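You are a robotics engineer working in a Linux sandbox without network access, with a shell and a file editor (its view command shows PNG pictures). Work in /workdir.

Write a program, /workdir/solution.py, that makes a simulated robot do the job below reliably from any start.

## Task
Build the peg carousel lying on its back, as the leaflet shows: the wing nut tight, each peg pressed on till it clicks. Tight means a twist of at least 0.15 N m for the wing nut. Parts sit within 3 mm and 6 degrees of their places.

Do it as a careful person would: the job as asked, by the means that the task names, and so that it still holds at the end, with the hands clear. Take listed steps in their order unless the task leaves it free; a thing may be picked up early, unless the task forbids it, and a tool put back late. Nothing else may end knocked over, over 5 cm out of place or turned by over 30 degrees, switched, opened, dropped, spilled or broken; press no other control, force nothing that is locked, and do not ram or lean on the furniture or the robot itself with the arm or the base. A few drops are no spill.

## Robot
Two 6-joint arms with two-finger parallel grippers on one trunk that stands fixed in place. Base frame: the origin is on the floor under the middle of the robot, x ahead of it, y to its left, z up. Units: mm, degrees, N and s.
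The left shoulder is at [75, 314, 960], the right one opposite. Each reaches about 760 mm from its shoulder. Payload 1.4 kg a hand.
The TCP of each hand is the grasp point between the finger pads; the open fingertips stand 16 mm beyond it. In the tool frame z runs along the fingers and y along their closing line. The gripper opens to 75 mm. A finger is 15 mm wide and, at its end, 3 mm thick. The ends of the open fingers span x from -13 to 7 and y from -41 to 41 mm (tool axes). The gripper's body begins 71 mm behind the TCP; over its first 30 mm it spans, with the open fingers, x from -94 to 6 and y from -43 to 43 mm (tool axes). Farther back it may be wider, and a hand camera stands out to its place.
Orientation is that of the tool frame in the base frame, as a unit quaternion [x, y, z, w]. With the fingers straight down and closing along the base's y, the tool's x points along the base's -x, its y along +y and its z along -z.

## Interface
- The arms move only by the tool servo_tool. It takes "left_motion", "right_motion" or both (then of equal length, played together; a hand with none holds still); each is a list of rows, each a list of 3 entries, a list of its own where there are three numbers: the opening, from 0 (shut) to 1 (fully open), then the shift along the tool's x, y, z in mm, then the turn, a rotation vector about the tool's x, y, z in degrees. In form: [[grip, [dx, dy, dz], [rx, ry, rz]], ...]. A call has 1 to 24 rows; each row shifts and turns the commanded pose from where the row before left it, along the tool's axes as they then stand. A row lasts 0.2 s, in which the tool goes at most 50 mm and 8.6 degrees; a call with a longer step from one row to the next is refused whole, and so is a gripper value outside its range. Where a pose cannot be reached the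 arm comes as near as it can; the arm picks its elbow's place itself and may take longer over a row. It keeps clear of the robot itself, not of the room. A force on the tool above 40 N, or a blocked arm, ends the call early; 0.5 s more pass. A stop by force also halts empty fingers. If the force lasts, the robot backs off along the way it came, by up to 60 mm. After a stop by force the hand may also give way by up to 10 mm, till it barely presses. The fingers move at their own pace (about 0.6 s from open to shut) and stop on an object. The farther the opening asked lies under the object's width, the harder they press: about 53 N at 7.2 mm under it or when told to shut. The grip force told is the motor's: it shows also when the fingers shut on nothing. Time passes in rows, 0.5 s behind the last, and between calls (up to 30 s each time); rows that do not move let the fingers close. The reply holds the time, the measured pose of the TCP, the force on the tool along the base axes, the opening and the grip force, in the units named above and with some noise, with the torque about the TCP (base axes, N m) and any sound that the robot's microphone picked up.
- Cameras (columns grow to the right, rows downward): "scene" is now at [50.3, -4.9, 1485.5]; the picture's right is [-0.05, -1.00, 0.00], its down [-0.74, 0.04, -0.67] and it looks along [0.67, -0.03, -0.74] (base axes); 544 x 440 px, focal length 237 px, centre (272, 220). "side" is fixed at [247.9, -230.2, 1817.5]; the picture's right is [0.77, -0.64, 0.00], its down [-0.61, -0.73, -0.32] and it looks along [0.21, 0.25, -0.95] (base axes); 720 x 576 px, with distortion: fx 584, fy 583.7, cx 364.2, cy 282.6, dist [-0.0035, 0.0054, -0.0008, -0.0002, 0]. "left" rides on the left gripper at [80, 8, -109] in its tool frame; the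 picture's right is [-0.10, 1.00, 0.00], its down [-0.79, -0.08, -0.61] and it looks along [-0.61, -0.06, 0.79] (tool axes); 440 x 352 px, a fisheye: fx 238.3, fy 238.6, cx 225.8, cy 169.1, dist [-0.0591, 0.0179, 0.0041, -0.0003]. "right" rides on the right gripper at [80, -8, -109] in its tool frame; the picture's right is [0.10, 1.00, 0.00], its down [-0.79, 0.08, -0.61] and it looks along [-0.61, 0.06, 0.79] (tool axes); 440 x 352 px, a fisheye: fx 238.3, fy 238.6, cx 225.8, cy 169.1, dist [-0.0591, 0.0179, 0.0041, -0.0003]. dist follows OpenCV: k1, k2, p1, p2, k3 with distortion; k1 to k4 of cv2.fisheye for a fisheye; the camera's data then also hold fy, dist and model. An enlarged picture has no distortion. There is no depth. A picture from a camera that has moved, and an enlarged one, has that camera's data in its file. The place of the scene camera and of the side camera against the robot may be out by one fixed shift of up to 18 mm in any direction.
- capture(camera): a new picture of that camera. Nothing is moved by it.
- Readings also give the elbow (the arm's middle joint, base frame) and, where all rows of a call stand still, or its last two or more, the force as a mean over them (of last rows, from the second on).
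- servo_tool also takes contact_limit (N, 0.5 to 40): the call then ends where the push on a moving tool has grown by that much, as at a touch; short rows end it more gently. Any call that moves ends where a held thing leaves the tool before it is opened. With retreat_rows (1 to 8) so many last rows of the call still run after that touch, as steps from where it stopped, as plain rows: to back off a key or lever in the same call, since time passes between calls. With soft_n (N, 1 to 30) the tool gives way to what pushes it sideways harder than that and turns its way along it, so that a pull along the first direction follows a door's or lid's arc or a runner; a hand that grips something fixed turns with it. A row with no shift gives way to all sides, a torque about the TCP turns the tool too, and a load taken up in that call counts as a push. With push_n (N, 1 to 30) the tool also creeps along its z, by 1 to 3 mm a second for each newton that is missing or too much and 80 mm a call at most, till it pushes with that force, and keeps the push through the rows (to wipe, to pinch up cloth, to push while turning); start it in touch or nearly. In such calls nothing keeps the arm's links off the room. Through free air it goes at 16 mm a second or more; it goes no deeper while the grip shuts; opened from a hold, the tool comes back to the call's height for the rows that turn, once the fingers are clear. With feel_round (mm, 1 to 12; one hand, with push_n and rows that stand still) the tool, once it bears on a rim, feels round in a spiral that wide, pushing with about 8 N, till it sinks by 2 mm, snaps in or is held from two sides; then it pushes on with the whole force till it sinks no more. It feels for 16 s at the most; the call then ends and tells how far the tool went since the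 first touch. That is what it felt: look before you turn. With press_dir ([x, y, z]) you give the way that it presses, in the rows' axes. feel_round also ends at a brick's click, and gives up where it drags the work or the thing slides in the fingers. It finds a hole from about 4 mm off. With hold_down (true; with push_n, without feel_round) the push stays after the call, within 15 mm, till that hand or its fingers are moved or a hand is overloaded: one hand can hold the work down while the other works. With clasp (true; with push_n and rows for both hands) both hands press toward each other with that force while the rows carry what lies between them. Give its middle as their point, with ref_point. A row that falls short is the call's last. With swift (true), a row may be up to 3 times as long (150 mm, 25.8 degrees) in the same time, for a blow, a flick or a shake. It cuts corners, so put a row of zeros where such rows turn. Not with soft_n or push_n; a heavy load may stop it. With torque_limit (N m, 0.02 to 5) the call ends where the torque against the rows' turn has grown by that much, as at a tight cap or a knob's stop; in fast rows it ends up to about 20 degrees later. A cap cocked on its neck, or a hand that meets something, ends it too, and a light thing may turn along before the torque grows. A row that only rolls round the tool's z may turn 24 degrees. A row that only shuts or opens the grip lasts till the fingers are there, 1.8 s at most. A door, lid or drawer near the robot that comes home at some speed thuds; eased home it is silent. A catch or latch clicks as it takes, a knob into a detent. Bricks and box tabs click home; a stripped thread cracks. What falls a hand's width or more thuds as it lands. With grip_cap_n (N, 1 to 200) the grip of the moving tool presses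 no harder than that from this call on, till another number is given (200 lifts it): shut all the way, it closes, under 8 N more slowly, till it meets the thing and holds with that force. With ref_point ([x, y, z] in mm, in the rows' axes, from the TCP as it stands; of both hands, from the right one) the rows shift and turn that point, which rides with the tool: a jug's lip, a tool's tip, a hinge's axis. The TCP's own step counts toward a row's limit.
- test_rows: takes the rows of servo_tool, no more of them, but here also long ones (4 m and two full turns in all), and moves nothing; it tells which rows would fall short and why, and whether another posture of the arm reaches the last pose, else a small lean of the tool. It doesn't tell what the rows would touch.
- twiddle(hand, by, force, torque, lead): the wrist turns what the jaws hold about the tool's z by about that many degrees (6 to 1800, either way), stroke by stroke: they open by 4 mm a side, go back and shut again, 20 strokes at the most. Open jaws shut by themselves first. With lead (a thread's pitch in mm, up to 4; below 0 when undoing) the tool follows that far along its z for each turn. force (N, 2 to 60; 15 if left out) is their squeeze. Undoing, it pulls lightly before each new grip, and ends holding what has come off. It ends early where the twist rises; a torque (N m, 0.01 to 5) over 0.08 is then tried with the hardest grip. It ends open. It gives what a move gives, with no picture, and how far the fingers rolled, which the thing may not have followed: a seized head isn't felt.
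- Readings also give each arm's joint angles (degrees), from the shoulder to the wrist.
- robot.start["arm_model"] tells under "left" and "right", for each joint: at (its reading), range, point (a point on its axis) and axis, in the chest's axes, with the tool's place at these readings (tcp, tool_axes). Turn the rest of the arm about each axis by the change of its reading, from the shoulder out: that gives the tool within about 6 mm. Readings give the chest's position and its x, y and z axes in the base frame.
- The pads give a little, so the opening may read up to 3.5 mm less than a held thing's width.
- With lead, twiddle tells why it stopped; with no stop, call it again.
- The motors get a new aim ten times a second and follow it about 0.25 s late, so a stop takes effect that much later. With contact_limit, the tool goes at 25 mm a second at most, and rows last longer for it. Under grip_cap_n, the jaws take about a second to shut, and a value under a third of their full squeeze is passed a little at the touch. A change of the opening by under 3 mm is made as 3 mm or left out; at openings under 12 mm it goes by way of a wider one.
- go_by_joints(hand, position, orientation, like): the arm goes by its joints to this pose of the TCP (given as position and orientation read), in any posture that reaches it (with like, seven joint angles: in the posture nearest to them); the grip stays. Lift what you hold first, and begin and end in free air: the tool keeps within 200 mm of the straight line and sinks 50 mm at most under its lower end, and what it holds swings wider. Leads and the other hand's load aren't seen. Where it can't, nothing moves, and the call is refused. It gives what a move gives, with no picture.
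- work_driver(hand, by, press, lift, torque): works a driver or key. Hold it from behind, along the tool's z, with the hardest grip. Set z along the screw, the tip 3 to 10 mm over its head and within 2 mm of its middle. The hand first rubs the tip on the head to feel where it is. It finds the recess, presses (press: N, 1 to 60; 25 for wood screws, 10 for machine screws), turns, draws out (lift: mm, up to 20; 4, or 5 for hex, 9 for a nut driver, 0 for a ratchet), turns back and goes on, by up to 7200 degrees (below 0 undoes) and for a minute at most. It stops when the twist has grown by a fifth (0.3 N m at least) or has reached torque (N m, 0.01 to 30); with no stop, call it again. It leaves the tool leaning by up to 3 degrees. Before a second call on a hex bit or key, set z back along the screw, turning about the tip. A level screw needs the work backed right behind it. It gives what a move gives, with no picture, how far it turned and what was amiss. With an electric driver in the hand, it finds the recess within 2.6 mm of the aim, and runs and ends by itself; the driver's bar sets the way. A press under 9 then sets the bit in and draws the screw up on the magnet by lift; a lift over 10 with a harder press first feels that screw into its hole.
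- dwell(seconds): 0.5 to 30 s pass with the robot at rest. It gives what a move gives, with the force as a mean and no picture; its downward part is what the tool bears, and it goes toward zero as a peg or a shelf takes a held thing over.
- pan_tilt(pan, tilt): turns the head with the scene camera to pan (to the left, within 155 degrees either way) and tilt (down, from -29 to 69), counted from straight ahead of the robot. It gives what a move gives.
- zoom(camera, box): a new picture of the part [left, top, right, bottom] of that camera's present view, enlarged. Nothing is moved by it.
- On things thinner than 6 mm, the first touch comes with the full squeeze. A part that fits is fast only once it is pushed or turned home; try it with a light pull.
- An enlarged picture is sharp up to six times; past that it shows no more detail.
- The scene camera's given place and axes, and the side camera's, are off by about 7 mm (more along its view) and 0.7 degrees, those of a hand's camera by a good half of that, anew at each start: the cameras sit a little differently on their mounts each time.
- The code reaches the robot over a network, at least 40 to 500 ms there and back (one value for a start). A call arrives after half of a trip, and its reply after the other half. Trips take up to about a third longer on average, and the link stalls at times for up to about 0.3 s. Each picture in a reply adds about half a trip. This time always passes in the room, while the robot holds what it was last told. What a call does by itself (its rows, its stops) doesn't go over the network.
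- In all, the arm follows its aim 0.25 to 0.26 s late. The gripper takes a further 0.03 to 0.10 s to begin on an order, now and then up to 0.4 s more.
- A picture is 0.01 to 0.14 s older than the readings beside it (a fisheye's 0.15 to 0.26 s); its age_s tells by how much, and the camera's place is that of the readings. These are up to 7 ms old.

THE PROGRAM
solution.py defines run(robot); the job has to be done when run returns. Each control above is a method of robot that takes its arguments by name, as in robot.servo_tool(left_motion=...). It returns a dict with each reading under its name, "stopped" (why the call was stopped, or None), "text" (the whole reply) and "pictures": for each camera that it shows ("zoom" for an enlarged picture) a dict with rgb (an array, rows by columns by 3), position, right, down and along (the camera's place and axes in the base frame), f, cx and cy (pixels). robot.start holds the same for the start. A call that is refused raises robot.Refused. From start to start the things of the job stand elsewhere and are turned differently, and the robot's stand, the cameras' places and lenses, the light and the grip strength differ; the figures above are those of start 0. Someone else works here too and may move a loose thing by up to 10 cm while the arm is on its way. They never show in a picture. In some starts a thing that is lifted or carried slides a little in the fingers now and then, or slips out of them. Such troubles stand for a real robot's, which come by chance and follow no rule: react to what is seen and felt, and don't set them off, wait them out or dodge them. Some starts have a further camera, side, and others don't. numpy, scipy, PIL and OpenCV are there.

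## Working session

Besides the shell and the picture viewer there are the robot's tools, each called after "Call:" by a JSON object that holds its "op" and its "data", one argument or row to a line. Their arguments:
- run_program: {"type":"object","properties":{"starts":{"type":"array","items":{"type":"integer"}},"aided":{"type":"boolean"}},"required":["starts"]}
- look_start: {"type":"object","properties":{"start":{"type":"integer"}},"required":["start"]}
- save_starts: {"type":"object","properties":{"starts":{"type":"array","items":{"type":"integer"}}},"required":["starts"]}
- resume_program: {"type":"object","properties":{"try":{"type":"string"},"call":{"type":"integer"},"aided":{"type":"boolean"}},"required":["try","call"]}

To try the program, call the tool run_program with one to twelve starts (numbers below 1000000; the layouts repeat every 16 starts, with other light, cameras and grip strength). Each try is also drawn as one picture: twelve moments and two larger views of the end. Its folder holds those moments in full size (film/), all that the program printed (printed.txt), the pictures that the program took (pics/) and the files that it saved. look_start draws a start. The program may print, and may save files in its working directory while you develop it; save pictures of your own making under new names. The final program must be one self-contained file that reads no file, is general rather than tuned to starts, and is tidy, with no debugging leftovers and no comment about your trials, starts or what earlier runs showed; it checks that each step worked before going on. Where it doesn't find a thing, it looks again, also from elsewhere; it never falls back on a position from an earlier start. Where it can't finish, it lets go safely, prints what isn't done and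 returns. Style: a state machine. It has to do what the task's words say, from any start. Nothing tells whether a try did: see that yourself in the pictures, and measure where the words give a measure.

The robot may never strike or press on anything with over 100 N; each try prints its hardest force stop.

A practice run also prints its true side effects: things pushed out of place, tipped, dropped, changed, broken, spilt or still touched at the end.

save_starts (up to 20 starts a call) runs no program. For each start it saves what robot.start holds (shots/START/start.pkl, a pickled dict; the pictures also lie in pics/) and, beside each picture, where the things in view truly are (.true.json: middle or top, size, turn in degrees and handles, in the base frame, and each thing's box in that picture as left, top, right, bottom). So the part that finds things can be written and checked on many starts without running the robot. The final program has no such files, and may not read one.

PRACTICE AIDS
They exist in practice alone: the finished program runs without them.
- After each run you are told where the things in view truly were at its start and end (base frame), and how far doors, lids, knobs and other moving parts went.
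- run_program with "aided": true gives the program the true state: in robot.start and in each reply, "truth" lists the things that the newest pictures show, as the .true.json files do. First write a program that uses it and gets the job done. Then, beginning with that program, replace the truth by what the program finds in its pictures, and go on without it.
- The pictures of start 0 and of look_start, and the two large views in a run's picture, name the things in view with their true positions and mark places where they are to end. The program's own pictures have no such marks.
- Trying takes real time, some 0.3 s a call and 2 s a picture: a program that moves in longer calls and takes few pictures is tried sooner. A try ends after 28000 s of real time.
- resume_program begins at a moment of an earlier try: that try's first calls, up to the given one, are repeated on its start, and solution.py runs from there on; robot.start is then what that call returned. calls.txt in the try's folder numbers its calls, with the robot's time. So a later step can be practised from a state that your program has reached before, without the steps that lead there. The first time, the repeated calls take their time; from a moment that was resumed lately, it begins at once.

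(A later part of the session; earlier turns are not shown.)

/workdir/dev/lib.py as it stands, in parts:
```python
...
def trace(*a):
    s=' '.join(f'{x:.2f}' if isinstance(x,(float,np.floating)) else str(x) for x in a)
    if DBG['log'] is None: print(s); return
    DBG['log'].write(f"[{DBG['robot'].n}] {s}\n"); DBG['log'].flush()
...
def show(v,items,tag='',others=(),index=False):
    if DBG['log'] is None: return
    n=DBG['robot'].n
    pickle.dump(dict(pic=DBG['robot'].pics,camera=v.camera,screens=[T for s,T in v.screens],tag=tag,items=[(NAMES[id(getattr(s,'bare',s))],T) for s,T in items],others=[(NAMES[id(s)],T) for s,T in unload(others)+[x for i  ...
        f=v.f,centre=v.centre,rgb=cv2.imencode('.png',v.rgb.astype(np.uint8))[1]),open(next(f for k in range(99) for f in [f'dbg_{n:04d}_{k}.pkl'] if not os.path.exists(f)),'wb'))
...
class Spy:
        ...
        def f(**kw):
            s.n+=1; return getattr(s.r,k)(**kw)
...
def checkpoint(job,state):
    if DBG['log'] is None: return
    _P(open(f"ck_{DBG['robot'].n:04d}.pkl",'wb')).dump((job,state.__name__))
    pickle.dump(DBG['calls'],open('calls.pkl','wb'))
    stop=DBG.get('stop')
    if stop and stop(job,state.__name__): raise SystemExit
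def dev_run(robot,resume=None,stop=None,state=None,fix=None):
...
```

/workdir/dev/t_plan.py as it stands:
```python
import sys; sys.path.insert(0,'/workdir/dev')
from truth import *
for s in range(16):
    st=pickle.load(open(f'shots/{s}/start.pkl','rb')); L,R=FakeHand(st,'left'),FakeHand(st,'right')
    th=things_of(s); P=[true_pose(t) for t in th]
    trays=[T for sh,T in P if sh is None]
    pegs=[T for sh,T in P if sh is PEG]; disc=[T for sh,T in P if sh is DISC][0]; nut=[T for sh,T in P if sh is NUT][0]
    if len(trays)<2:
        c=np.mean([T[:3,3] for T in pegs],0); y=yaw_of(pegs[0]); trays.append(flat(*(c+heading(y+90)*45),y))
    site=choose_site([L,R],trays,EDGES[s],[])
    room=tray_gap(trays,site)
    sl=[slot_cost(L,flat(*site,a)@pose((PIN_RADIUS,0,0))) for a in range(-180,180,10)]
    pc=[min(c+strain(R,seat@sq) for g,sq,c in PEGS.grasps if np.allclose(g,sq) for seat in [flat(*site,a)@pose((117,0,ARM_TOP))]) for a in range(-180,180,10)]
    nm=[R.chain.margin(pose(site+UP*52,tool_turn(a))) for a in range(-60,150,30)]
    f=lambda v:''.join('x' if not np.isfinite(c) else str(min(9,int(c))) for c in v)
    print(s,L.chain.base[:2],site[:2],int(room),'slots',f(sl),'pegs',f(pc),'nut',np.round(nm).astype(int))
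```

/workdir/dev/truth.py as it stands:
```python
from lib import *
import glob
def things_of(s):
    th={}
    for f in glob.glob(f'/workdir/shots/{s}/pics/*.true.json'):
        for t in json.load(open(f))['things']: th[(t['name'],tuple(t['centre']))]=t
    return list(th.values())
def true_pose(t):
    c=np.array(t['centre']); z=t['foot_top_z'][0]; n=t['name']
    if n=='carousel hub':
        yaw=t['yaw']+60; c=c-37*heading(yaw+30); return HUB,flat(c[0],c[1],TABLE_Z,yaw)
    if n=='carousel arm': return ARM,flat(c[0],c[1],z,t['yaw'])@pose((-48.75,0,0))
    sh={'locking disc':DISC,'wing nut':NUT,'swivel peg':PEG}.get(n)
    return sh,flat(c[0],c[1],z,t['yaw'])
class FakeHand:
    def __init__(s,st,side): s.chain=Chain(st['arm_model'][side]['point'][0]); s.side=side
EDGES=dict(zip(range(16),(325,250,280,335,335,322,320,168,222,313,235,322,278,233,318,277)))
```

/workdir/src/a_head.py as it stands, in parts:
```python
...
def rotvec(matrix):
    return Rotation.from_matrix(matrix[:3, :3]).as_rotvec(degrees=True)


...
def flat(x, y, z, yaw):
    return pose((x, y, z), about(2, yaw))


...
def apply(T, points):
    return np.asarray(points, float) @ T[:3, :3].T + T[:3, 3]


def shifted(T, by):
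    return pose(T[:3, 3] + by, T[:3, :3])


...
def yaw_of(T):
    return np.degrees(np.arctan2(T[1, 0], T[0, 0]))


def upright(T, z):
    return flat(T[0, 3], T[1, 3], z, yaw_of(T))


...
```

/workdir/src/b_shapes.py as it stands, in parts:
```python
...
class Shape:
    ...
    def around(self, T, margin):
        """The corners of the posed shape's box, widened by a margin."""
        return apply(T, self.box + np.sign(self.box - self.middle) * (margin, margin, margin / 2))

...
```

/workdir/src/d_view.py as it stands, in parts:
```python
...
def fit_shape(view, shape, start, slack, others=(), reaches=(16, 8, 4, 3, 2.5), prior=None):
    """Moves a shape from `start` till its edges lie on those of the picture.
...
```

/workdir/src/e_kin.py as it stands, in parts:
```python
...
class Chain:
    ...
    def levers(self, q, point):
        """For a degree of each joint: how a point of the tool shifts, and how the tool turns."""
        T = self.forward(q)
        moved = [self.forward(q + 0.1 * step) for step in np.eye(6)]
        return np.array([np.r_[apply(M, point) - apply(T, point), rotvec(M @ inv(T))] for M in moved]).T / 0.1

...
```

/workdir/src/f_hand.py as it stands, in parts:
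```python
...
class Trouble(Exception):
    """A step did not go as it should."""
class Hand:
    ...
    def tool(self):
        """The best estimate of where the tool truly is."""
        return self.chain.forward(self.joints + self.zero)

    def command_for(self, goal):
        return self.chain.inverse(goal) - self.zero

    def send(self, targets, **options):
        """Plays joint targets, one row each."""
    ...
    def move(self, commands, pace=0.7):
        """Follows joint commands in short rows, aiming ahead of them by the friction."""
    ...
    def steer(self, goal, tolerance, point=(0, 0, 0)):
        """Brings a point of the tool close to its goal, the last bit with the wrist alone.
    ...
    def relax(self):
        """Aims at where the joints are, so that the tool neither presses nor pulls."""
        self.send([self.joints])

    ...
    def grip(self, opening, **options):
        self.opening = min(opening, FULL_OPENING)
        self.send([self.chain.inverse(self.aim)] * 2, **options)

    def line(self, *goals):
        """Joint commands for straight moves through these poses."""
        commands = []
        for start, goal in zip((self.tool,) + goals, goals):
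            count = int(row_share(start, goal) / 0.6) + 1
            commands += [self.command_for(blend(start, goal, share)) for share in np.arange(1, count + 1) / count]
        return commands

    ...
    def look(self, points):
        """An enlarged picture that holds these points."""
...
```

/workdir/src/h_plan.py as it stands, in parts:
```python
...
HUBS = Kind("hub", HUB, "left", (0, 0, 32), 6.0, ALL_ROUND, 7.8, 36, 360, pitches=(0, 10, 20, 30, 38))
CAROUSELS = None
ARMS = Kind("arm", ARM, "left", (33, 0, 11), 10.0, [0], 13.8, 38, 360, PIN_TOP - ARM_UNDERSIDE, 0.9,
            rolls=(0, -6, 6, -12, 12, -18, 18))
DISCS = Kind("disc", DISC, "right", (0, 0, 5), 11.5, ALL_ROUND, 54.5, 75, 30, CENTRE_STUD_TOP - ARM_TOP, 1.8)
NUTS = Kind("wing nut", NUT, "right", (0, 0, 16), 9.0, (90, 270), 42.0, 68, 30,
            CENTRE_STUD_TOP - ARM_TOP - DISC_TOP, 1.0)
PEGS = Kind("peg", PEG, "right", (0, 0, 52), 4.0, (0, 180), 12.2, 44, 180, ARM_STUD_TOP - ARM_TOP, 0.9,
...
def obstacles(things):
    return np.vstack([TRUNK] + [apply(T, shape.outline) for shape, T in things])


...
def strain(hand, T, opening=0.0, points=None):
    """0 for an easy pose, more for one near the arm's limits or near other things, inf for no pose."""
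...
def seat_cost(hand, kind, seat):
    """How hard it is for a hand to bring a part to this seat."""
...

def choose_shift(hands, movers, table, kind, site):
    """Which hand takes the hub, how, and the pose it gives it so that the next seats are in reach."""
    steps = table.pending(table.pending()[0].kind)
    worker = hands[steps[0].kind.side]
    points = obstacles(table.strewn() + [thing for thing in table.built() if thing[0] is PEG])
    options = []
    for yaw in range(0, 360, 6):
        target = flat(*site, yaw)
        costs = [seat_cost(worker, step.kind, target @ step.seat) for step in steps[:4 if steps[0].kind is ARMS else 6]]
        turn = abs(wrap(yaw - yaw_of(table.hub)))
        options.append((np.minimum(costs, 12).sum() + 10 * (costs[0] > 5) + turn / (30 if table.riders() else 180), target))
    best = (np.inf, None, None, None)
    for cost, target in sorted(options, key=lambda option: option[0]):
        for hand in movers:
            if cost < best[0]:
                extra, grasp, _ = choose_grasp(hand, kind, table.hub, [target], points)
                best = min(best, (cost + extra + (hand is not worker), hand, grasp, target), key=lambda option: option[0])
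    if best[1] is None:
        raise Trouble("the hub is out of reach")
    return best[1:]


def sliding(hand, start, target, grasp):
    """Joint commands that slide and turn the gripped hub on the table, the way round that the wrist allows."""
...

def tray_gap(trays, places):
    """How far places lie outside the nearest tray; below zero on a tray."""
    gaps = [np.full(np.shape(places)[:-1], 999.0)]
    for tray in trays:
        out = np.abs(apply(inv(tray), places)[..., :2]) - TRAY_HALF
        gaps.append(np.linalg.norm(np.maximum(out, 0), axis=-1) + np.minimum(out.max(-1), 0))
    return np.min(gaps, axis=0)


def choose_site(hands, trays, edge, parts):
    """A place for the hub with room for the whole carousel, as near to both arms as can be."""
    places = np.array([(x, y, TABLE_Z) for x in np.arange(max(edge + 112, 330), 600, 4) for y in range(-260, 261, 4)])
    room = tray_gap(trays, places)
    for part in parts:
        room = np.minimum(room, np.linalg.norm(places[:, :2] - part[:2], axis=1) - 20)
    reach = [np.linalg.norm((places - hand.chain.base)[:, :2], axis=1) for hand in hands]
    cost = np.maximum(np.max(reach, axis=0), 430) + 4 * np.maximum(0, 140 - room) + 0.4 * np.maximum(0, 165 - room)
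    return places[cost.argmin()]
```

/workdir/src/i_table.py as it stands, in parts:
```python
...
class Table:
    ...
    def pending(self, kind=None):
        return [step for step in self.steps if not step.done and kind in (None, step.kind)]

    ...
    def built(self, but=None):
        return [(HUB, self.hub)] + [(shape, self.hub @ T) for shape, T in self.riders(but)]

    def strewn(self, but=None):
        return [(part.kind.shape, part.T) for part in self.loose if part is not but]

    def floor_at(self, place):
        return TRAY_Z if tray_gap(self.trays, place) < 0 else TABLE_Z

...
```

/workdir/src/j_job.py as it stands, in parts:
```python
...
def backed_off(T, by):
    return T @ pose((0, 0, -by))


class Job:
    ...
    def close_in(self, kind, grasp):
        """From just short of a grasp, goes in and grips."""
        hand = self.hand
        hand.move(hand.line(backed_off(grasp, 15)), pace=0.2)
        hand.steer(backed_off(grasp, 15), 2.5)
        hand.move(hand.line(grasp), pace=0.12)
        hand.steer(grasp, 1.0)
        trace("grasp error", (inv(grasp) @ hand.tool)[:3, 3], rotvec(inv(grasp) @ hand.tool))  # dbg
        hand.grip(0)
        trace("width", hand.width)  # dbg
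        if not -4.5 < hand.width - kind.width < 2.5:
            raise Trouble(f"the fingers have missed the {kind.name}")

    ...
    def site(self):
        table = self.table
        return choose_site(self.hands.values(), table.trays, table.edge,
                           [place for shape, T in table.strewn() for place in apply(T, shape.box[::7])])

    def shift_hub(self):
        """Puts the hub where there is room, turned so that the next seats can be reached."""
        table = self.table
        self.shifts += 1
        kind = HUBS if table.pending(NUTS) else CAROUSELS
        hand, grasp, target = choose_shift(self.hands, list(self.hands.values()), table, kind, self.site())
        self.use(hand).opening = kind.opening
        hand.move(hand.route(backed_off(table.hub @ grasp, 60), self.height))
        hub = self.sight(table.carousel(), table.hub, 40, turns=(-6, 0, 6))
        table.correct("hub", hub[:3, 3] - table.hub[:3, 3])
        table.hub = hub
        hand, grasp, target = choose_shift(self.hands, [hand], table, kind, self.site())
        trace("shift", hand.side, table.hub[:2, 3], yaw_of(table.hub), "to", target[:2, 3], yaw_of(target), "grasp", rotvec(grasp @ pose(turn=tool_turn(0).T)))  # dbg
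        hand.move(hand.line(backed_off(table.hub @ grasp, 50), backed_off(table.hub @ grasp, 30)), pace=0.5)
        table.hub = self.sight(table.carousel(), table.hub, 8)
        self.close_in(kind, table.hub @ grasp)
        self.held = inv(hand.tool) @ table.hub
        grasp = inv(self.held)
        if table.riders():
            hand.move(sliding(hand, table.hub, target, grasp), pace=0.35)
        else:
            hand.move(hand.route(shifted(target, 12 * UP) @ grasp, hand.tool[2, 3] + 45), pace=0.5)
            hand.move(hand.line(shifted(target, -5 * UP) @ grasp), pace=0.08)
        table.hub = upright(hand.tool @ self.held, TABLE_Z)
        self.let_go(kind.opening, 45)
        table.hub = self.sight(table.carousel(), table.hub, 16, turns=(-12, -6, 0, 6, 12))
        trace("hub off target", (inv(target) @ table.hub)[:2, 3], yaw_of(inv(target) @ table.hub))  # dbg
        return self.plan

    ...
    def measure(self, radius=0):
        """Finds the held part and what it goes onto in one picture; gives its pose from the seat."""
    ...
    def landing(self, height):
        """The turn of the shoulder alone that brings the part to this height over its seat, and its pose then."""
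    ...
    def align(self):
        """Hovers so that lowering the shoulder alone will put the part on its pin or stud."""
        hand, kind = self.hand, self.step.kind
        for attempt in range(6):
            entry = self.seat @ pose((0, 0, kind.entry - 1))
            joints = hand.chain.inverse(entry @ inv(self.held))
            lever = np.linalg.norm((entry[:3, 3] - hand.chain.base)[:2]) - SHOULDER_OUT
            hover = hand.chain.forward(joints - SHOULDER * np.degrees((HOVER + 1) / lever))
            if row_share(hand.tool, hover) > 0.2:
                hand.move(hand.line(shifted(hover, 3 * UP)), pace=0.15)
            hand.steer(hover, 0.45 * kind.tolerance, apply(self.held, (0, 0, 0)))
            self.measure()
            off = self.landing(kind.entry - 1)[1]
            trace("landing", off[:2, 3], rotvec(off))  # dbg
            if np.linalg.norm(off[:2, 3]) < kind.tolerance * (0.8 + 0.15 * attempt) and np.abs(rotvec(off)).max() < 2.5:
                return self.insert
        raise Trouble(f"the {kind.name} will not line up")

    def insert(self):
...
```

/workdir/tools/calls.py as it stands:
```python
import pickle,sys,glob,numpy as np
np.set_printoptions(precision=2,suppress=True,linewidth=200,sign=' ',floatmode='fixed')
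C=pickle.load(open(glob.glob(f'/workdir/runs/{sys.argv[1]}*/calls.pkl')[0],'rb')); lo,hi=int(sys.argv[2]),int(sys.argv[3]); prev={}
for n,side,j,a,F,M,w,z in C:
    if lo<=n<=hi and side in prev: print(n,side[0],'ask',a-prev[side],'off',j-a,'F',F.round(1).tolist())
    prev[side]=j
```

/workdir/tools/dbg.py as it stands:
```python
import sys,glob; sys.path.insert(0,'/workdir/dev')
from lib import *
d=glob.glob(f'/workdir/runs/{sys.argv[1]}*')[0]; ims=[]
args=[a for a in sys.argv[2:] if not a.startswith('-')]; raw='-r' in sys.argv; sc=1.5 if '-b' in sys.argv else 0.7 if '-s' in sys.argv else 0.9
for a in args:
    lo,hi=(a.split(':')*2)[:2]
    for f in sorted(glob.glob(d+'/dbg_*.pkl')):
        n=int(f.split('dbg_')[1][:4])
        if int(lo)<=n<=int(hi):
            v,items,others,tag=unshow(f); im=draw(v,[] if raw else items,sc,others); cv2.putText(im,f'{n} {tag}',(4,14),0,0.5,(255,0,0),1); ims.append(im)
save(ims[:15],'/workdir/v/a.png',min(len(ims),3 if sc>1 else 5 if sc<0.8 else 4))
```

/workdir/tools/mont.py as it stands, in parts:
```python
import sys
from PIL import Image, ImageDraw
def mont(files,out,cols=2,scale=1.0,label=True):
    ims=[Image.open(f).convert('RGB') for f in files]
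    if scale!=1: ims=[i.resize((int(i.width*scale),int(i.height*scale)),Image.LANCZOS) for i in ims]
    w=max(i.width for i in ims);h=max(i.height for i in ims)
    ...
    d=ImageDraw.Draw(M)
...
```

```bash
cd /workdir && grep -v "  steer" runs/018_start1/log.txt | grep -v STATE | sed 's/zero.*//' | cut -c1-150 | grep -E "shift|off target|measure|TROUBLE|!!" | tail -n +42 | awk 'NR%4==1' | head -24; python tools/calls.py 018 190 196; ls runs/018_start1/film; python tools/dbg.py 018 177:212 -r -s; python tools/mont.py v/b.png 3 0.8 runs/018_start1/film/0[357]*.png
```

```text
[386] hub off target [  4.3 -13.5] 18.67
[418] hub off target [  3.2 -14.1] 19.17
[451] hub off target [  2.3 -13.5] 19.96
[490] hub off target [  3.8 -14.1] 19.51
[521] hub off target [  4.2 -13.9] 19.61
[551] hub off target [  4.8 -14.3] 19.60
[587] hub off target [  3.7 -15.1] 19.41
[619] hub off target [ 5.1 -8.6] 15.23
[659] measure 0.82 564 0.98 95 held [32.5  0.1 18.4] off [-0.1 -1.9 15.5] [-1.1 -0.6 -0.5] 
[702] measure 0.72 444 0.61 171 held [31.3 -0.  18.9] off [ 2.6 -1.  14.3] [-0.2 -1.2 -0.7] 
190 l ask [ 0.00 -0.00  0.00 -0.00 -0.44 -0.00] off [-0.04 -0.06  0.06 -0.03 -0.07 -0.04] F [1.9, -1.0, -0.2]
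191 l ask [ 0.04  0.06 -0.06  0.03  0.07  0.04] off [-0.05 -0.05  0.01 -0.00 -0.07 -0.04] F [1.7, -1.5, 1.4]
192 l ask [-4.34 -5.62  9.15 -5.34  0.38 39.49] off [ 0.15  0.76  0.07  0.83  0.34 -1.58] F [2.8, -4.8, 0.9]
193 l ask [-1.67 -4.02  7.86 -4.78 -0.34 27.16] off [-0.02 -0.15  0.11  1.29  0.81 -1.24] F [-0.4, -1.3, 0.4]
194 l ask [ 0.00 -0.00  0.00 -0.00  0.00 -0.00] off [-0.09 -0.01 -0.02  0.15 -0.02 -0.09] F [-0.9, -0.4, 1.0]
195 l ask [ 0.09  0.01  0.02 -0.15  0.02  0.09] off [-0.02  0.07 -0.19  0.36  0.08 -0.08] F [-0.0, 0.1, 0.0]
196 l ask [ 0.00 -4.08 -3.50  7.58  0.00 -0.00] off [ 0.04  0.01  0.71 -0.50 -0.03  0.19] F [-0.1, 1.5, -0.6]
00_0s.png
01_37s.png
02_79s.png
03_116s.png
04_167s.png
05_233s.png
06_363s.png
07_515s.png
08_671s.png
09_786s.png
10_923s.png
11_1045s.png
```

View /workdir/v/a.png

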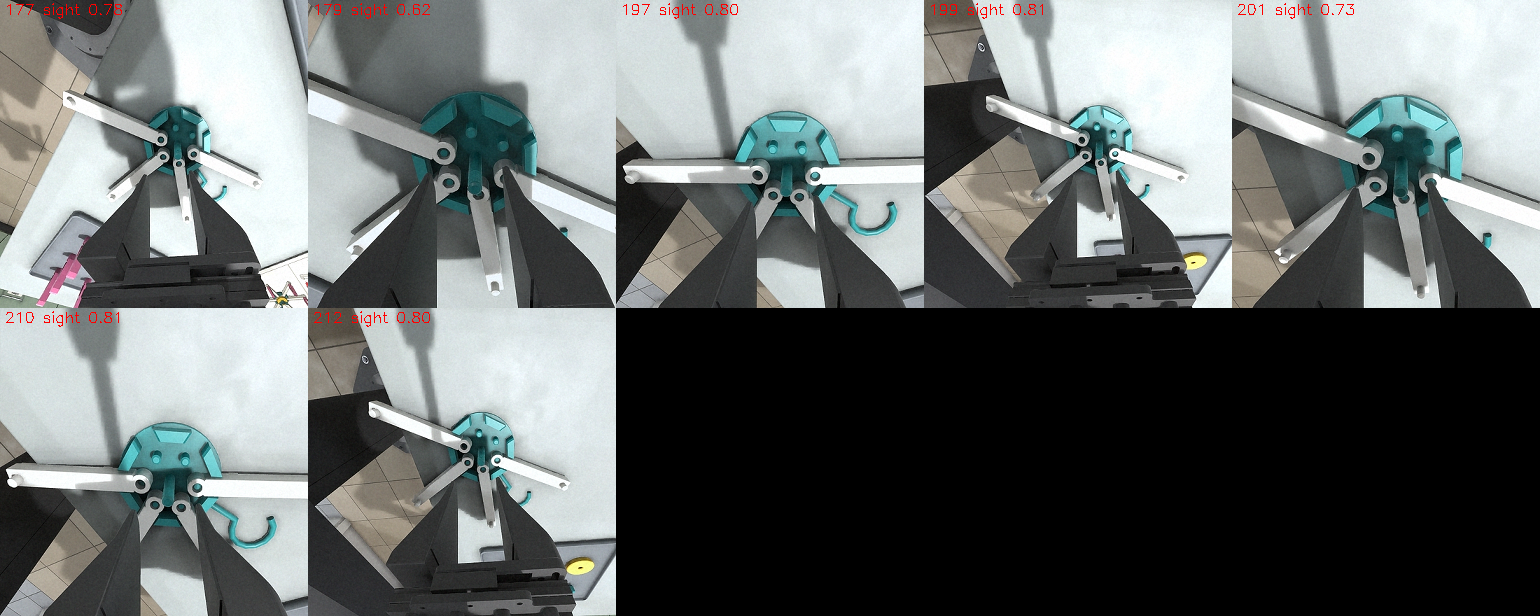

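View /workdir/v/b.png

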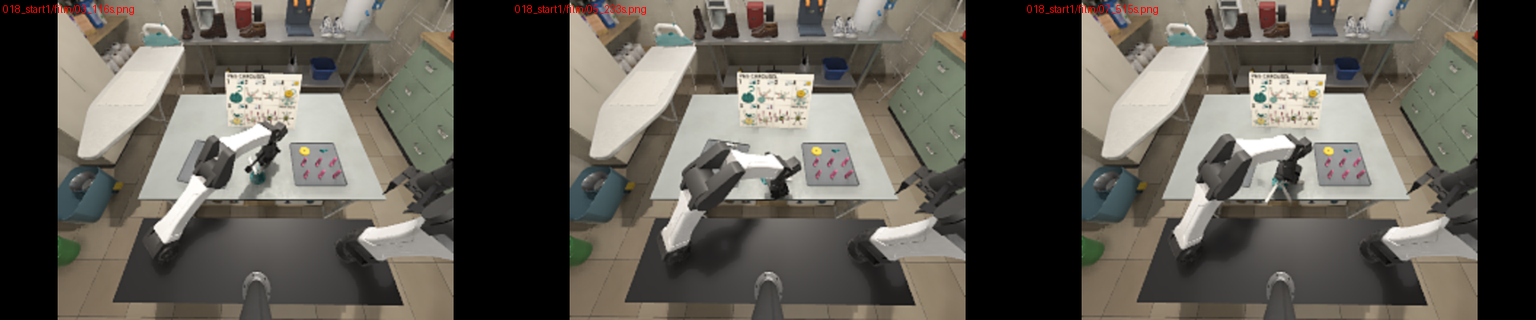

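```bash
cd /workdir && python - <<'EOF'
p='/workdir/src/h_plan.py'; s=open(p).read()
a=s.index('def choose_shift'); b=s.index('def tray_gap')
s=s[:a]+'''def hub_way(start, site, turn, count):
    return [flat(*(start[:3, 3] + share * (site - start[:3, 3])), yaw_of(start) + share * turn)
            for share in np.linspace(0, 1, count)]


def overhang(hub, arms, edge):
    """How far the feet of these arms come too near to the table's edge."""
    return max([0.0] + [edge + 6 - apply(hub @ arm.seat, (ARM_STUD, 0, 0))[0] for arm in arms])


def choose_shift(hands, movers, table, kind, site):
    """Which hand takes the hub, how, and by how much it turns it so that the next seats are in reach."""
    steps = table.pending(table.pending()[0].kind)
    worker = hands[steps[0].kind.side]
    arms = [step for step in table.steps if step.kind is ARMS]
    mounted = [step for step in arms if step.done]
    points = obstacles(table.strewn() + [thing for thing in table.built() if thing[0] is PEG])
    options = []
    for turn in range(-180, 181, 5):
        way = hub_way(table.hub, site, turn, 12)
        costs = [seat_cost(worker, step.kind, way[-1] @ step.seat) for step in steps[:4 if steps[0] in arms else 6]]
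        cost = np.minimum(costs, 12).sum() + 10 * (min(costs if steps[0].carrier else costs[:1]) > 5) + abs(turn) / 200
        if mounted:
            swept = max(overhang(hub, mounted, table.edge) for hub in way[2:])
            cost += abs(turn) / 100 + overhang(way[-1], arms, table.edge) + swept * (1.0 if kind is HUBS else 0.1)
        options.append((cost, turn))
    best = (np.inf, None, None, None)
    for cost, turn in sorted(options):
        way = hub_way(table.hub, site, turn, 5 if mounted else 2)
        for hand, (grasp, _, extra) in itertools.product(movers, kind.grasps):
            total = cost + extra + (hand is not worker)
            for hub, near in [(hub, None) for hub in way] + [(way[0], points), (way[-1], points)]:
                if total < best[0]:
                    total += strain(hand, hub @ grasp, kind.opening, near) / 2
            best = min(best, (total, hand, grasp, turn), key=lambda option: option[0])
    if best[1] is None:
        raise Trouble("the hub is out of reach")
    return best[1:]


'''+s[b:]
a=s.index("    places = np.array([(x, y, TABLE_Z)")
s=s[:a]+'''    places = np.array([(x, y, TABLE_Z) for x in np.arange(max(edge + 112, 330), 600, 3) for y in range(-261, 262, 3)])
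    room = tray_gap(trays, places)
    for part in parts:
        room = np.minimum(room, np.linalg.norm(places[:, :2] - part[:2], axis=1) - 5)
    reach = np.max([np.linalg.norm((places - hand.chain.base)[:, :2], axis=1) for hand in hands], axis=0)
    cost = reach / 10 + np.maximum(0, reach - 440) ** 2 / 50 + 1.5 * np.maximum(0, edge + 138 - places[:, 0])
    return places[np.argmin(cost + 8 * np.maximum(0, 142 - room) + 0.6 * np.maximum(0, 165 - room))]


'''
s=s.replace('[0], 13.8, 38, 360','[0], 13.8, 29, 360')
s=s.replace('''CENTRE_STUD_TOP - ARM_TOP, 1.8)''','''CENTRE_STUD_TOP - ARM_TOP, 1.8,
             play=(4, 4, 4, 3, 3, 1), pitches=(0, 8, 14, 18, 21, 24, 27, 30))''')
s=s.replace('''CENTRE_STUD_TOP - ARM_TOP - DISC_TOP, 1.0)''','''CENTRE_STUD_TOP - ARM_TOP - DISC_TOP, 1.0, play=(1, 4, 4, 4, 2, 6), pitches=(10, 14, 18, 20, 22, 24, 27, 30))''')
open(p,'w').write(s)
p='/workdir/src/j_job.py'; s=open(p).read()
s=s.replace("hand, grasp, target = choose_shift(self.hands, list","hand, grasp, turn = choose_shift(self.hands, list")
s=s.replace("        hand, grasp, target = choose_shift(self.hands, [hand], table, kind, self.site())\n","""        hand, grasp, turn = choose_shift(self.hands, [hand], table, kind, self.site())
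        target = flat(*self.site(), yaw_of(table.hub) + turn)
""")
s=s.replace("hand.move(sliding(hand, table.hub, target, grasp), pace=0.35)","""way = hub_way(table.hub, target[:3, 3], turn + 3.5 * np.sign(turn), 20) + [target]
            hand.move(hand.line(*(shifted(hub, -1.0 * UP) @ grasp for hub in way)), pace=0.45)""")
s=s.replace("hand.steer(backed_off(grasp, 15), 2.5)","hand.steer(backed_off(grasp, 15), 2.0)").replace("hand.steer(grasp, 1.0)","hand.steer(grasp, 1.2)")
s=s.replace("0.45 * kind.tolerance","0.6 * kind.tolerance").replace("(0.8 + 0.15 * attempt)","(1 + 0.15 * attempt)")
s=s.replace("place in apply(T, shape.box[::7])])","place in apply(T, shape.box[::7])\n                            if table.floor_at(place) == TABLE_Z])")
open(p,'w').write(s)
EOF
python dev/t_plan.py 2>&1 | tail -3; sed -i 's/slot_cost(L,/seat_cost(L,ARMS,/' dev/t_plan.py; python dev/t_plan.py; ls runs/018_start1/ck* | tail -2
cat > solution.py <<'EOF'
import sys; sys.path.insert(0,'/workdir/dev')
from lib import *
def run(robot):
    dev_run(robot,resume=('018',718),stop=lambda job,s: s=='insert' and job.step.kind is NUTS)
EOF
```

```text
    sl=[slot_cost(L,flat(*site,a)@pose((PIN_RADIUS,0,0))) for a in range(-180,180,10)]
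        ^^^^^^^^^
NameError: name 'slot_cost' is not defined. Did you mean: 'seat_cost'?
0 [ 60. 300.] [437.  63.] 137 slots xxx2000000000000000000000014xxxxxxxx pegs 00000000000018xxxxxxxxxxxxxxxxxx7000 nut [ 15 -32 -49 -56 -56 -48 -29]
1 [ 60. 300.] [389.   0.] 187 slots xx2000000000000000000000014xxxxxxxxx pegs 000000000000000012222222222211000000 nut [21 33 29 27 27 30 34]
2 [ 60. 300.] [398. -84.] 141 slots x4101222222222222222222003xxxxxxxxxx pegs 000000000000000000111111110000000000 nut [32 40 37 36 37 39 37]
3 [ 60. 300.] [447.  12.] 142 slots xxx100001111111111111100002xxxxxxxxx pegs 000000000000013333445555544333200000 nut [ 24  15 -21 -36 -33   2  22]
4 [ 60. 300.] [447. -45.] 142 slots xx3004322222222222222233014xxxxxxxxx pegs 000000000000001222222332222221000000 nut [30 28 23 21 22 27 32]
5 [ 60. 300.] [440.   0.] 170 slots xx4100001111122211111100003xxxxxxxxx pegs 000000000000012233333333333322200000 nut [25 23 10 -1  3 17 26]
6 [ 60. 300.] [432. -84.] 143 slots xx22xx5333332222333336xx12xxxxxxxxxx pegs 000000000000000112222222221100000000 nut [34 35 32 30 32 35 34]
7 [ 60. 300.] [330.   0.] 287 slots x3000000000000000000000002xxxxxxxxxx pegs 000000000000000000011111111100000000 nut [16 41 38 36 36 38 41]
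8 [ 60. 300.] [361.  63.] 143 slots xx3000000000000000000000002xxxxxxxxx pegs 000000000000000122223333333222210000 nut [13 29 23 16 14 21 27]
9 [ 60. 300.] [440.   0.] 227 slots xx4100001111122211111100003xxxxxxxxx pegs 000000000000012233333333333322200000 nut [25 23 10 -1  3 17 26]
10 [ 60. 300.] [374.  33.] 161 slots xx3000000000000000000000003xxxxxxxxx pegs 000000000000000112222222222222100000 nut [17 31 27 23 23 26 31]
11 [ 60. 300.] [440.   0.] 223 slots xx4100001111122211111100003xxxxxxxxx pegs 000000000000012233333333333322200000 nut [25 23 10 -1  3 17 26]
12 [ 60. 300.] [417.   0.] 168 slots xx3000000011111111100000003xxxxxxxxx pegs 000000000000001222223333322222100000 nut [23 28 23 19 20 25 30]
13 [ 60. 300.] [372.  36.] 155 slots xx3000000000000000000000003xxxxxxxxx pegs 000000000000000112222222222222100000 nut [16 31 27 23 23 26 31]
14 [ 60. 300.] [442.   0.] 238 slots xx4100001111222221111100003xxxxxxxxx pegs 000000000000012233333333333332200000 nut [25 22  8 -5  1 15 25]
15 [ 60. 300.] [389. -96.] 140 slots x4003222222222222222223014xxxxxxxxxx pegs 000000000000000000011111100000000000 nut [33 42 40 39 39 42 36]
runs/018_start1/ck_0715.pkl
runs/018_start1/ck_0718.pkl
```

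Call:
{"op": "resume_program", "data": {
  "try": "018_start1",
  "call": 718,
  "aided": true
}}

```text
start 1: the program ran to its end; ended at 1144 s after 65 calls; force stops 0; side effects: pc nut is still touched; picture: runs/019_start1/film.png
truly, at the start (base frame, mm): carousel hub middle [491.0, -51.0, 761.0], turned -141.0 degrees; carousel arm middle [372.0, 279.0, 758.0], turned -100.0 degrees; carousel arm middle [414.0, 272.0, 758.0], turned -100.0 degrees; carousel arm middle [456.0, 264.0, 758.0], turned -100.0 degrees; carousel arm middle [499.0, 257.0, 758.0], turned -100.0 degrees; carousel arm middle [541.0, 250.0, 758.0], turned -100.0 degrees; carousel arm middle [583.0, 243.0, 758.0], turned -100.0 degrees; locking disc middle [550.0, -270.0, 749.0], turned -90.0 degrees; swivel peg middle [390.0, -245.0, 781.0], turned -90.0 degrees; swivel peg middle [390.0, -320.0, 781.0], turned -90.0 degrees; swivel peg middle [390.0, -395.0, 781.0], turned -90.0 degrees; swivel peg middle [460.0, -245.0, 781.0], turned -90.0 degrees; swivel peg middle [460.0, -320.0, 781.0], turned -90.0 degrees; swivel peg middle [460.0, -395.0, 781.0], turned -90.0 degrees; wing nut middle [550.0, -375.0, 755.0], turned -90.0 degrees; peg tray middle [475.0, -320.0, 746.0], turned -90.0 degrees
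truly, at the end (base frame, mm): carousel hub middle [374.0, -36.0, 761.0], turned -169.0 degrees; carousel arm middle [300.0, -12.0, 754.0], turned -169.0 degrees; carousel arm middle [347.0, -65.0, 754.0], turned -106.0 degrees; carousel arm middle [414.0, -51.0, 754.0], turned -46.0 degrees; carousel arm middle [324.0, 54.0, 754.0], turned 128.0 degrees; carousel arm middle [392.0, 65.0, 754.0], turned 68.0 degrees; carousel arm middle [436.0, 14.0, 754.0], turned 11.0 degrees; locking disc middle [368.0, 1.0, 763.0], turned 178.0 degrees; swivel peg middle [390.0, -245.0, 781.0], turned -90.0 degrees; swivel peg middle [390.0, -320.0, 781.0], turned -90.0 degrees; swivel peg middle [390.0, -395.0, 781.0], turned -90.0 degrees; swivel peg middle [460.0, -245.0, 781.0], turned -90.0 degrees; swivel peg middle [460.0, -320.0, 781.0], turned -90.0 degrees; swivel peg middle [460.0, -395.0, 781.0], turned -90.0 degrees; wing nut middle [368.0, 4.0, 802.0], turned -139.0 degrees; arm tray middle [486.0, 261.0, 746.0], turned -100.0 degrees
real 74 s, cpu 5 s
```

```bash
cd /workdir && cat > tools/lg.sh <<'EOF'
#!/bin/bash
# lg.sh RUN from to
grep -v "  steer" /workdir/runs/$1*/log.txt | sed 's/zero.*//' | awk -v a=${2:-0} -v b=${3:-99999} '{n=substr($1,2)+0} n>=a && n<=b' | cut -c1-${W:-170}
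EOF
chmod +x tools/lg.sh; tools/lg.sh 019; python tools/dbg.py 019 700:800
```

```text
[718] STATE plan
[718] STATE fetch
[724] sight 0.93 297 raw [ 5.8 -4.  -0.8] now [ 8.  -2.8] 6.06 
[724] grasp disc [ 542.6 -270. ] 0.00 [ 0.  0. 45.]
[726] sight 0.56 296 raw [-0.2  0.4 -0.7] now [2.6 5.1] 0.79 
[735] grasp error [ 0.4 -0.4 -2.2] [ 0.  -0.   0.2]
[736] width 52.90
[739] measure 0.67 265 0.62 232 held [ 1.3  0.2 18.2] off [16.7 -0.1 44.8] [-4.  -0.8 -3.3] 
[739] STATE align
[744] measure 0.50 254 0.58 238 held [ 1.4  0.2 18. ] off [-0.8  3.7 30. ] [-3.3  1.  -1.5] 
[744] landing [0.1 1.5] [-3.9  0.7 -1.5]
[748] measure 0.69 256 0.57 237 held [ 1.4  0.2 18.1] off [-3.6 -1.7 31.7] [ 7.1 -2.   0.4] 
[748] landing [-2.1 -4. ] [ 6.3 -2.4  0.4]
[752] measure 0.58 247 0.59 237 held [ 1.5  0.2 18. ] off [-1.3  8.  29.9] [-6.1 -0.   0. ] 
[752] landing [-0.4  5.9] [-6.7 -0.3 -0. ]
[755] measure 0.69 245 0.56 237 held [ 1.4  0.2 18.1] off [-1.  -0.9 30.9] [ 8.2  1.3 -0.1] 
[755] landing [ 0.1 -3. ] [ 7.4  0.9 -0.1]
[758] measure 0.55 255 0.60 239 held [ 1.5  0.2 17.9] off [-1.5  1.8 31.1] [-1.3  1.1  1.1] 
[758] landing [-0.5 -0.4] [-2.   0.7  1.1]
[758] STATE insert
[759] entered [-0.5 -1.1 23.7] [-2.4 -1.9  3.9]
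[761] measure 0.55 334 0.71 233 held [ 1.4  0.1 17.9] off [-0.1  0.7  1.3] [ 0.5 -2.4  0.6] 
[761] force [-2.1 -1.5  1.1]
[761] STATE release
[764] STATE plan
[764] STATE fetch
[767] sight 0.94 199 raw [-11.    6.8  -3.5] now [-10.8   6. ] 1.47 
[767] grasp wing nut [ 534.5 -370.7] 1.00 [ -7.9  -7.9 -89.8]
[769] sight 0.97 201 raw [-0.7  0.6 -0.6] now [-1.9 -0.1] 0.13 
[772] grasp error [ 0.4 -0.6  1.8] [0.1 0.3 0.2]
[773] width 40.90
[776] measure 0.72 401 0.66 157 held [-0.2  0.2 25. ] off [-4.6  2.6 34.4] [-1.6 -0.4  0.9] 
[776] STATE align
[783] measure 0.64 350 0.66 158 held [ 0.8  0.2 23.5] off [ 2.5  0.6 21.9] [-0.2 -0.5  0.1] 
[783] landing [-0.2  0.4] [-0.2  0.4  0.1]
[783] STATE insert
```

View /workdir/v/a.png

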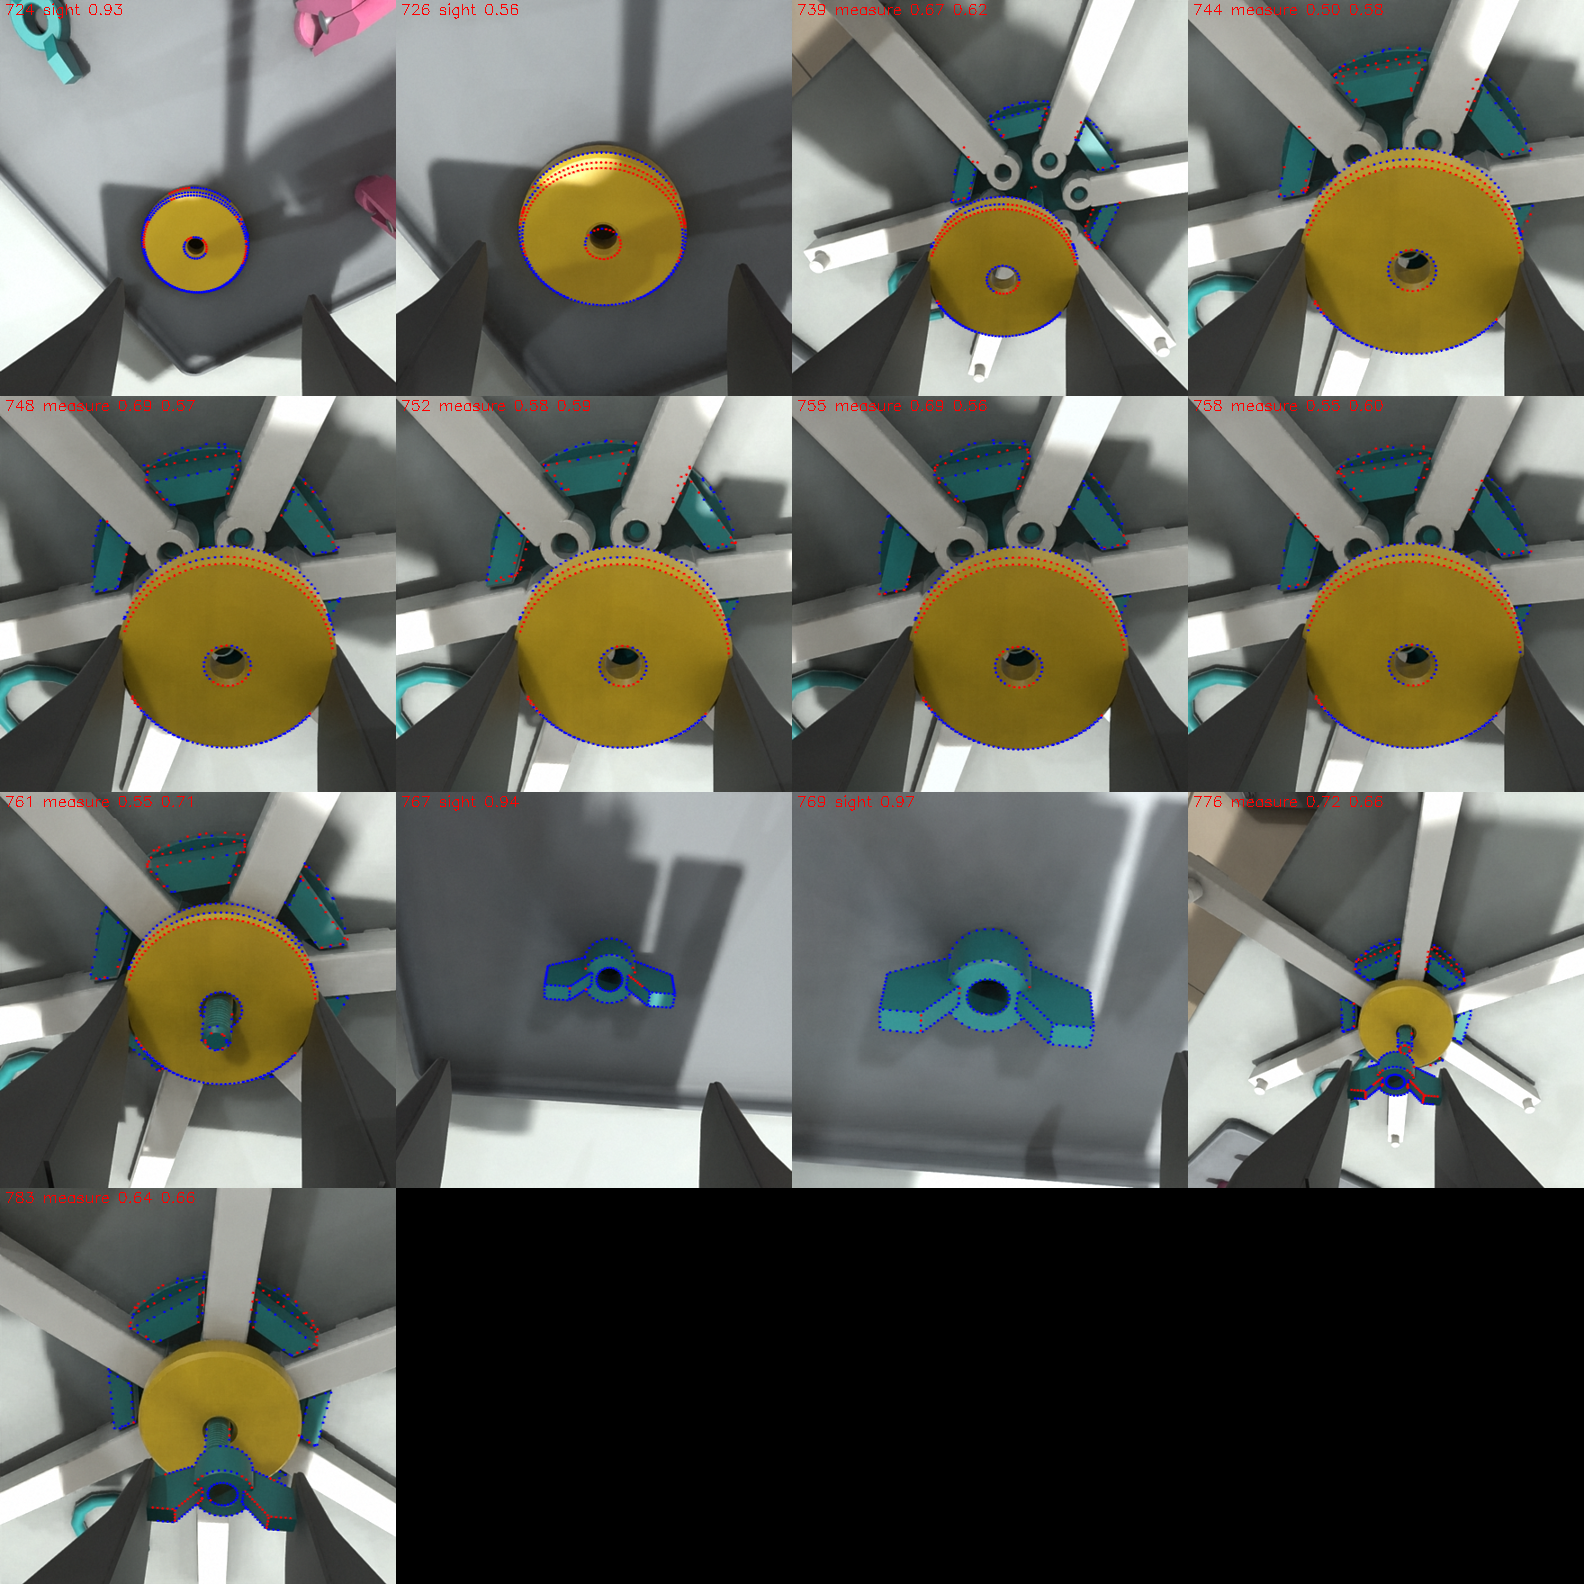

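```bash
cd /workdir && head -2 runs/019_start1/calls.txt; tail -2 runs/019_start1/calls.txt; ls runs/019_start1/ck* | tail -1
cat > solution.py <<'EOF'
import sys; sys.path.insert(0,'/workdir/dev')
from lib import *
def exp(job):
    hand=job.hand; kind=NUTS
    def say(tag):
        off=inv(job.seat)@hand.tool@job.held; r=hand.reply
        trace(tag,off[:3,3],rotvec(off),'F',hand.force,'M',np.array(r['right_torque'])*100,'w',hand.width)
    lowered = hand.joints + SHOULDER * (job.landing(kind.entry - 4)[0] + FRICTION_BAND[1] + 0.3)
    hand.send(list(np.linspace(hand.joints, lowered, 4)[1:]) + [lowered] * 2); say('low')
    job.measure()
    axis=upright(hand.tool@job.held,(hand.tool@job.held)[2,3]); G=inv(job.held); pt=job.held[:3,3]
    for sgn,n in ((1,2),(-1,4)):
        for k in range(n):
            axis=upright(hand.tool@job.held,(hand.tool@job.held)[2,3])
            q=[hand.command_for(axis@flat(0,0,0,sgn*a)@G) for a in np.arange(5,31,5)]
            q=[c+hand.chain.levers(c,pt)[:3].T@(0,0,-5.)/np.radians(1000)/STIFFNESS for c in q]
            hand.send([c+np.sign(q[-1]-q[0])*FRICTION_BAND*0.7 for c in q]+[q[-1]]); say('turn')
        job.measure()
    hand.relax(); hand.grip(60); say('open')
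    v=hand.look(NUT.around(hand.tool@job.held,25)); f=fit_shape(v,NUT,hand.tool@job.held,(4,4,4,6,6,6)); show(v,[(NUT,f.T)]); off=inv(job.seat)@f.T; trace(f.share,off[:3,3],rotvec(off))
    checkpoint(job,job.plan)
    raise SystemExit
def run(robot):
    dev_run(robot,resume=('019',783),fix=exp)
EOF
```

```text
1 5.4 s servo_tool
2 6.5 s servo_tool
782 1144.1 s servo_tool
783 1144.1 s zoom
runs/019_start1/ck_0783.pkl
```

Call:
{"op": "resume_program", "data": {
  "try": "019_start1",
  "call": 783,
  "aided": true
}}

```text
start 1: the program ran to its end; ended at 1160 s after 13 calls; force stops 0; side effects: none; picture: runs/020_start1/film.png
truly, at the start (base frame, mm): carousel hub middle [491.0, -51.0, 761.0], turned -141.0 degrees; carousel arm middle [372.0, 279.0, 758.0], turned -100.0 degrees; carousel arm middle [414.0, 272.0, 758.0], turned -100.0 degrees; carousel arm middle [456.0, 264.0, 758.0], turned -100.0 degrees; carousel arm middle [499.0, 257.0, 758.0], turned -100.0 degrees; carousel arm middle [541.0, 250.0, 758.0], turned -100.0 degrees; carousel arm middle [583.0, 243.0, 758.0], turned -100.0 degrees; locking disc middle [550.0, -270.0, 749.0], turned -90.0 degrees; swivel peg middle [390.0, -245.0, 781.0], turned -90.0 degrees; swivel peg middle [390.0, -320.0, 781.0], turned -90.0 degrees; swivel peg middle [390.0, -395.0, 781.0], turned -90.0 degrees; swivel peg middle [460.0, -245.0, 781.0], turned -90.0 degrees; swivel peg middle [460.0, -320.0, 781.0], turned -90.0 degrees; swivel peg middle [460.0, -395.0, 781.0], turned -90.0 degrees; wing nut middle [550.0, -375.0, 755.0], turned -90.0 degrees; peg tray middle [475.0, -320.0, 746.0], turned -90.0 degrees
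truly, at the end (base frame, mm): carousel hub middle [392.0, -22.0, 761.0], turned -118.0 degrees; carousel arm middle [325.0, -64.0, 754.0], turned -120.0 degrees; carousel arm middle [396.0, -63.0, 754.0], turned -59.0 degrees; carousel arm middle [429.0, -4.0, 754.0], turned -1.0 degrees; carousel arm middle [290.0, -5.0, 754.0], turned 180.0 degrees; carousel arm middle [324.0, 55.0, 754.0], turned 119.0 degrees; carousel arm middle [394.0, 56.0, 754.0], turned 59.0 degrees; locking disc middle [360.0, -4.0, 763.0], turned -132.0 degrees; swivel peg middle [390.0, -245.0, 781.0], turned -90.0 degrees; swivel peg middle [390.0, -320.0, 781.0], turned -90.0 degrees; swivel peg middle [390.0, -395.0, 781.0], turned -90.0 degrees; swivel peg middle [460.0, -245.0, 781.0], turned -90.0 degrees; swivel peg middle [460.0, -320.0, 781.0], turned -90.0 degrees; swivel peg middle [460.0, -395.0, 781.0], turned -90.0 degrees; wing nut middle [359.0, -4.0, 786.0], turned -138.0 degrees; arm tray middle [486.0, 261.0, 746.0], turned -100.0 degrees
real 20 s, cpu 2 s
```

```bash
cd /workdir && tools/lg.sh 020; python tools/dbg.py 020 700:800 -r
```

```text
[784] low [-2.2  0.9 11.8] [-0.2  1.   0.2] F [-3.1 -2.4  3.4] M [0. 2. 2.] w 41.00
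[785] measure 0.66 334 0.66 159 held [-1.   0.2 23.7] off [-0.5 -1.4 12.5] [-0.7  0.6 -0.5] 
[786] turn [-0.5 -3.   6.9] [-0.9  0.3 28.1] F [-0.5  0.4  2.1] M [  7.  -5. -12.] w 41.00
[787] turn [ 1.9 -1.8  6.1] [-0.1 -0.4 56.7] F [2.4 2.9 5.1] M [ -3.   5. -12.] w 41.00
[788] measure 0.60 311 0.74 159 held [-1.   0.2 23.4] off [ 1.6 -0.6  6.3] [ 0.1 -0.3 67.6] 
[789] turn [ 0.3 -0.5  6.3] [-0.3  0.3 38.8] F [-0.1 -1.5  5.9] M [18.  9.  7.] w 41.00
[790] turn [-1.5 -0.4  6.1] [-0.7  0.6 10. ] F [-0.4 -1.6  4.7] M [ 4. 11.  7.] w 41.00
[791] turn [-2.5  0.7  6.4] [ -0.4   1.  -14.3] F [3.5 3.6 5.5] M [-24.   8.   9.] w 41.00
[792] turn [-6.3  0.4  6.6] [ -0.4   1.1 -15.2] F [5.4 3.2 3.4] M [-15.  14.   4.] w 41.00
[793] measure 0.64 293 0.71 147 held [-0.7  0.1 22.7] off [-0.2 -1.3  6.6] [ -0.4   0.5 -14.3] 
[795] open [-6.2  2.2  8. ] [ 0.8  1.  13.8] F [ 0.5  1.5 -0.1] M [-2. -5. -4.] w 60.00
[796] 0.77 [-2.9 -1.7  6.9] [-0.2 -0.4 13.3]
```

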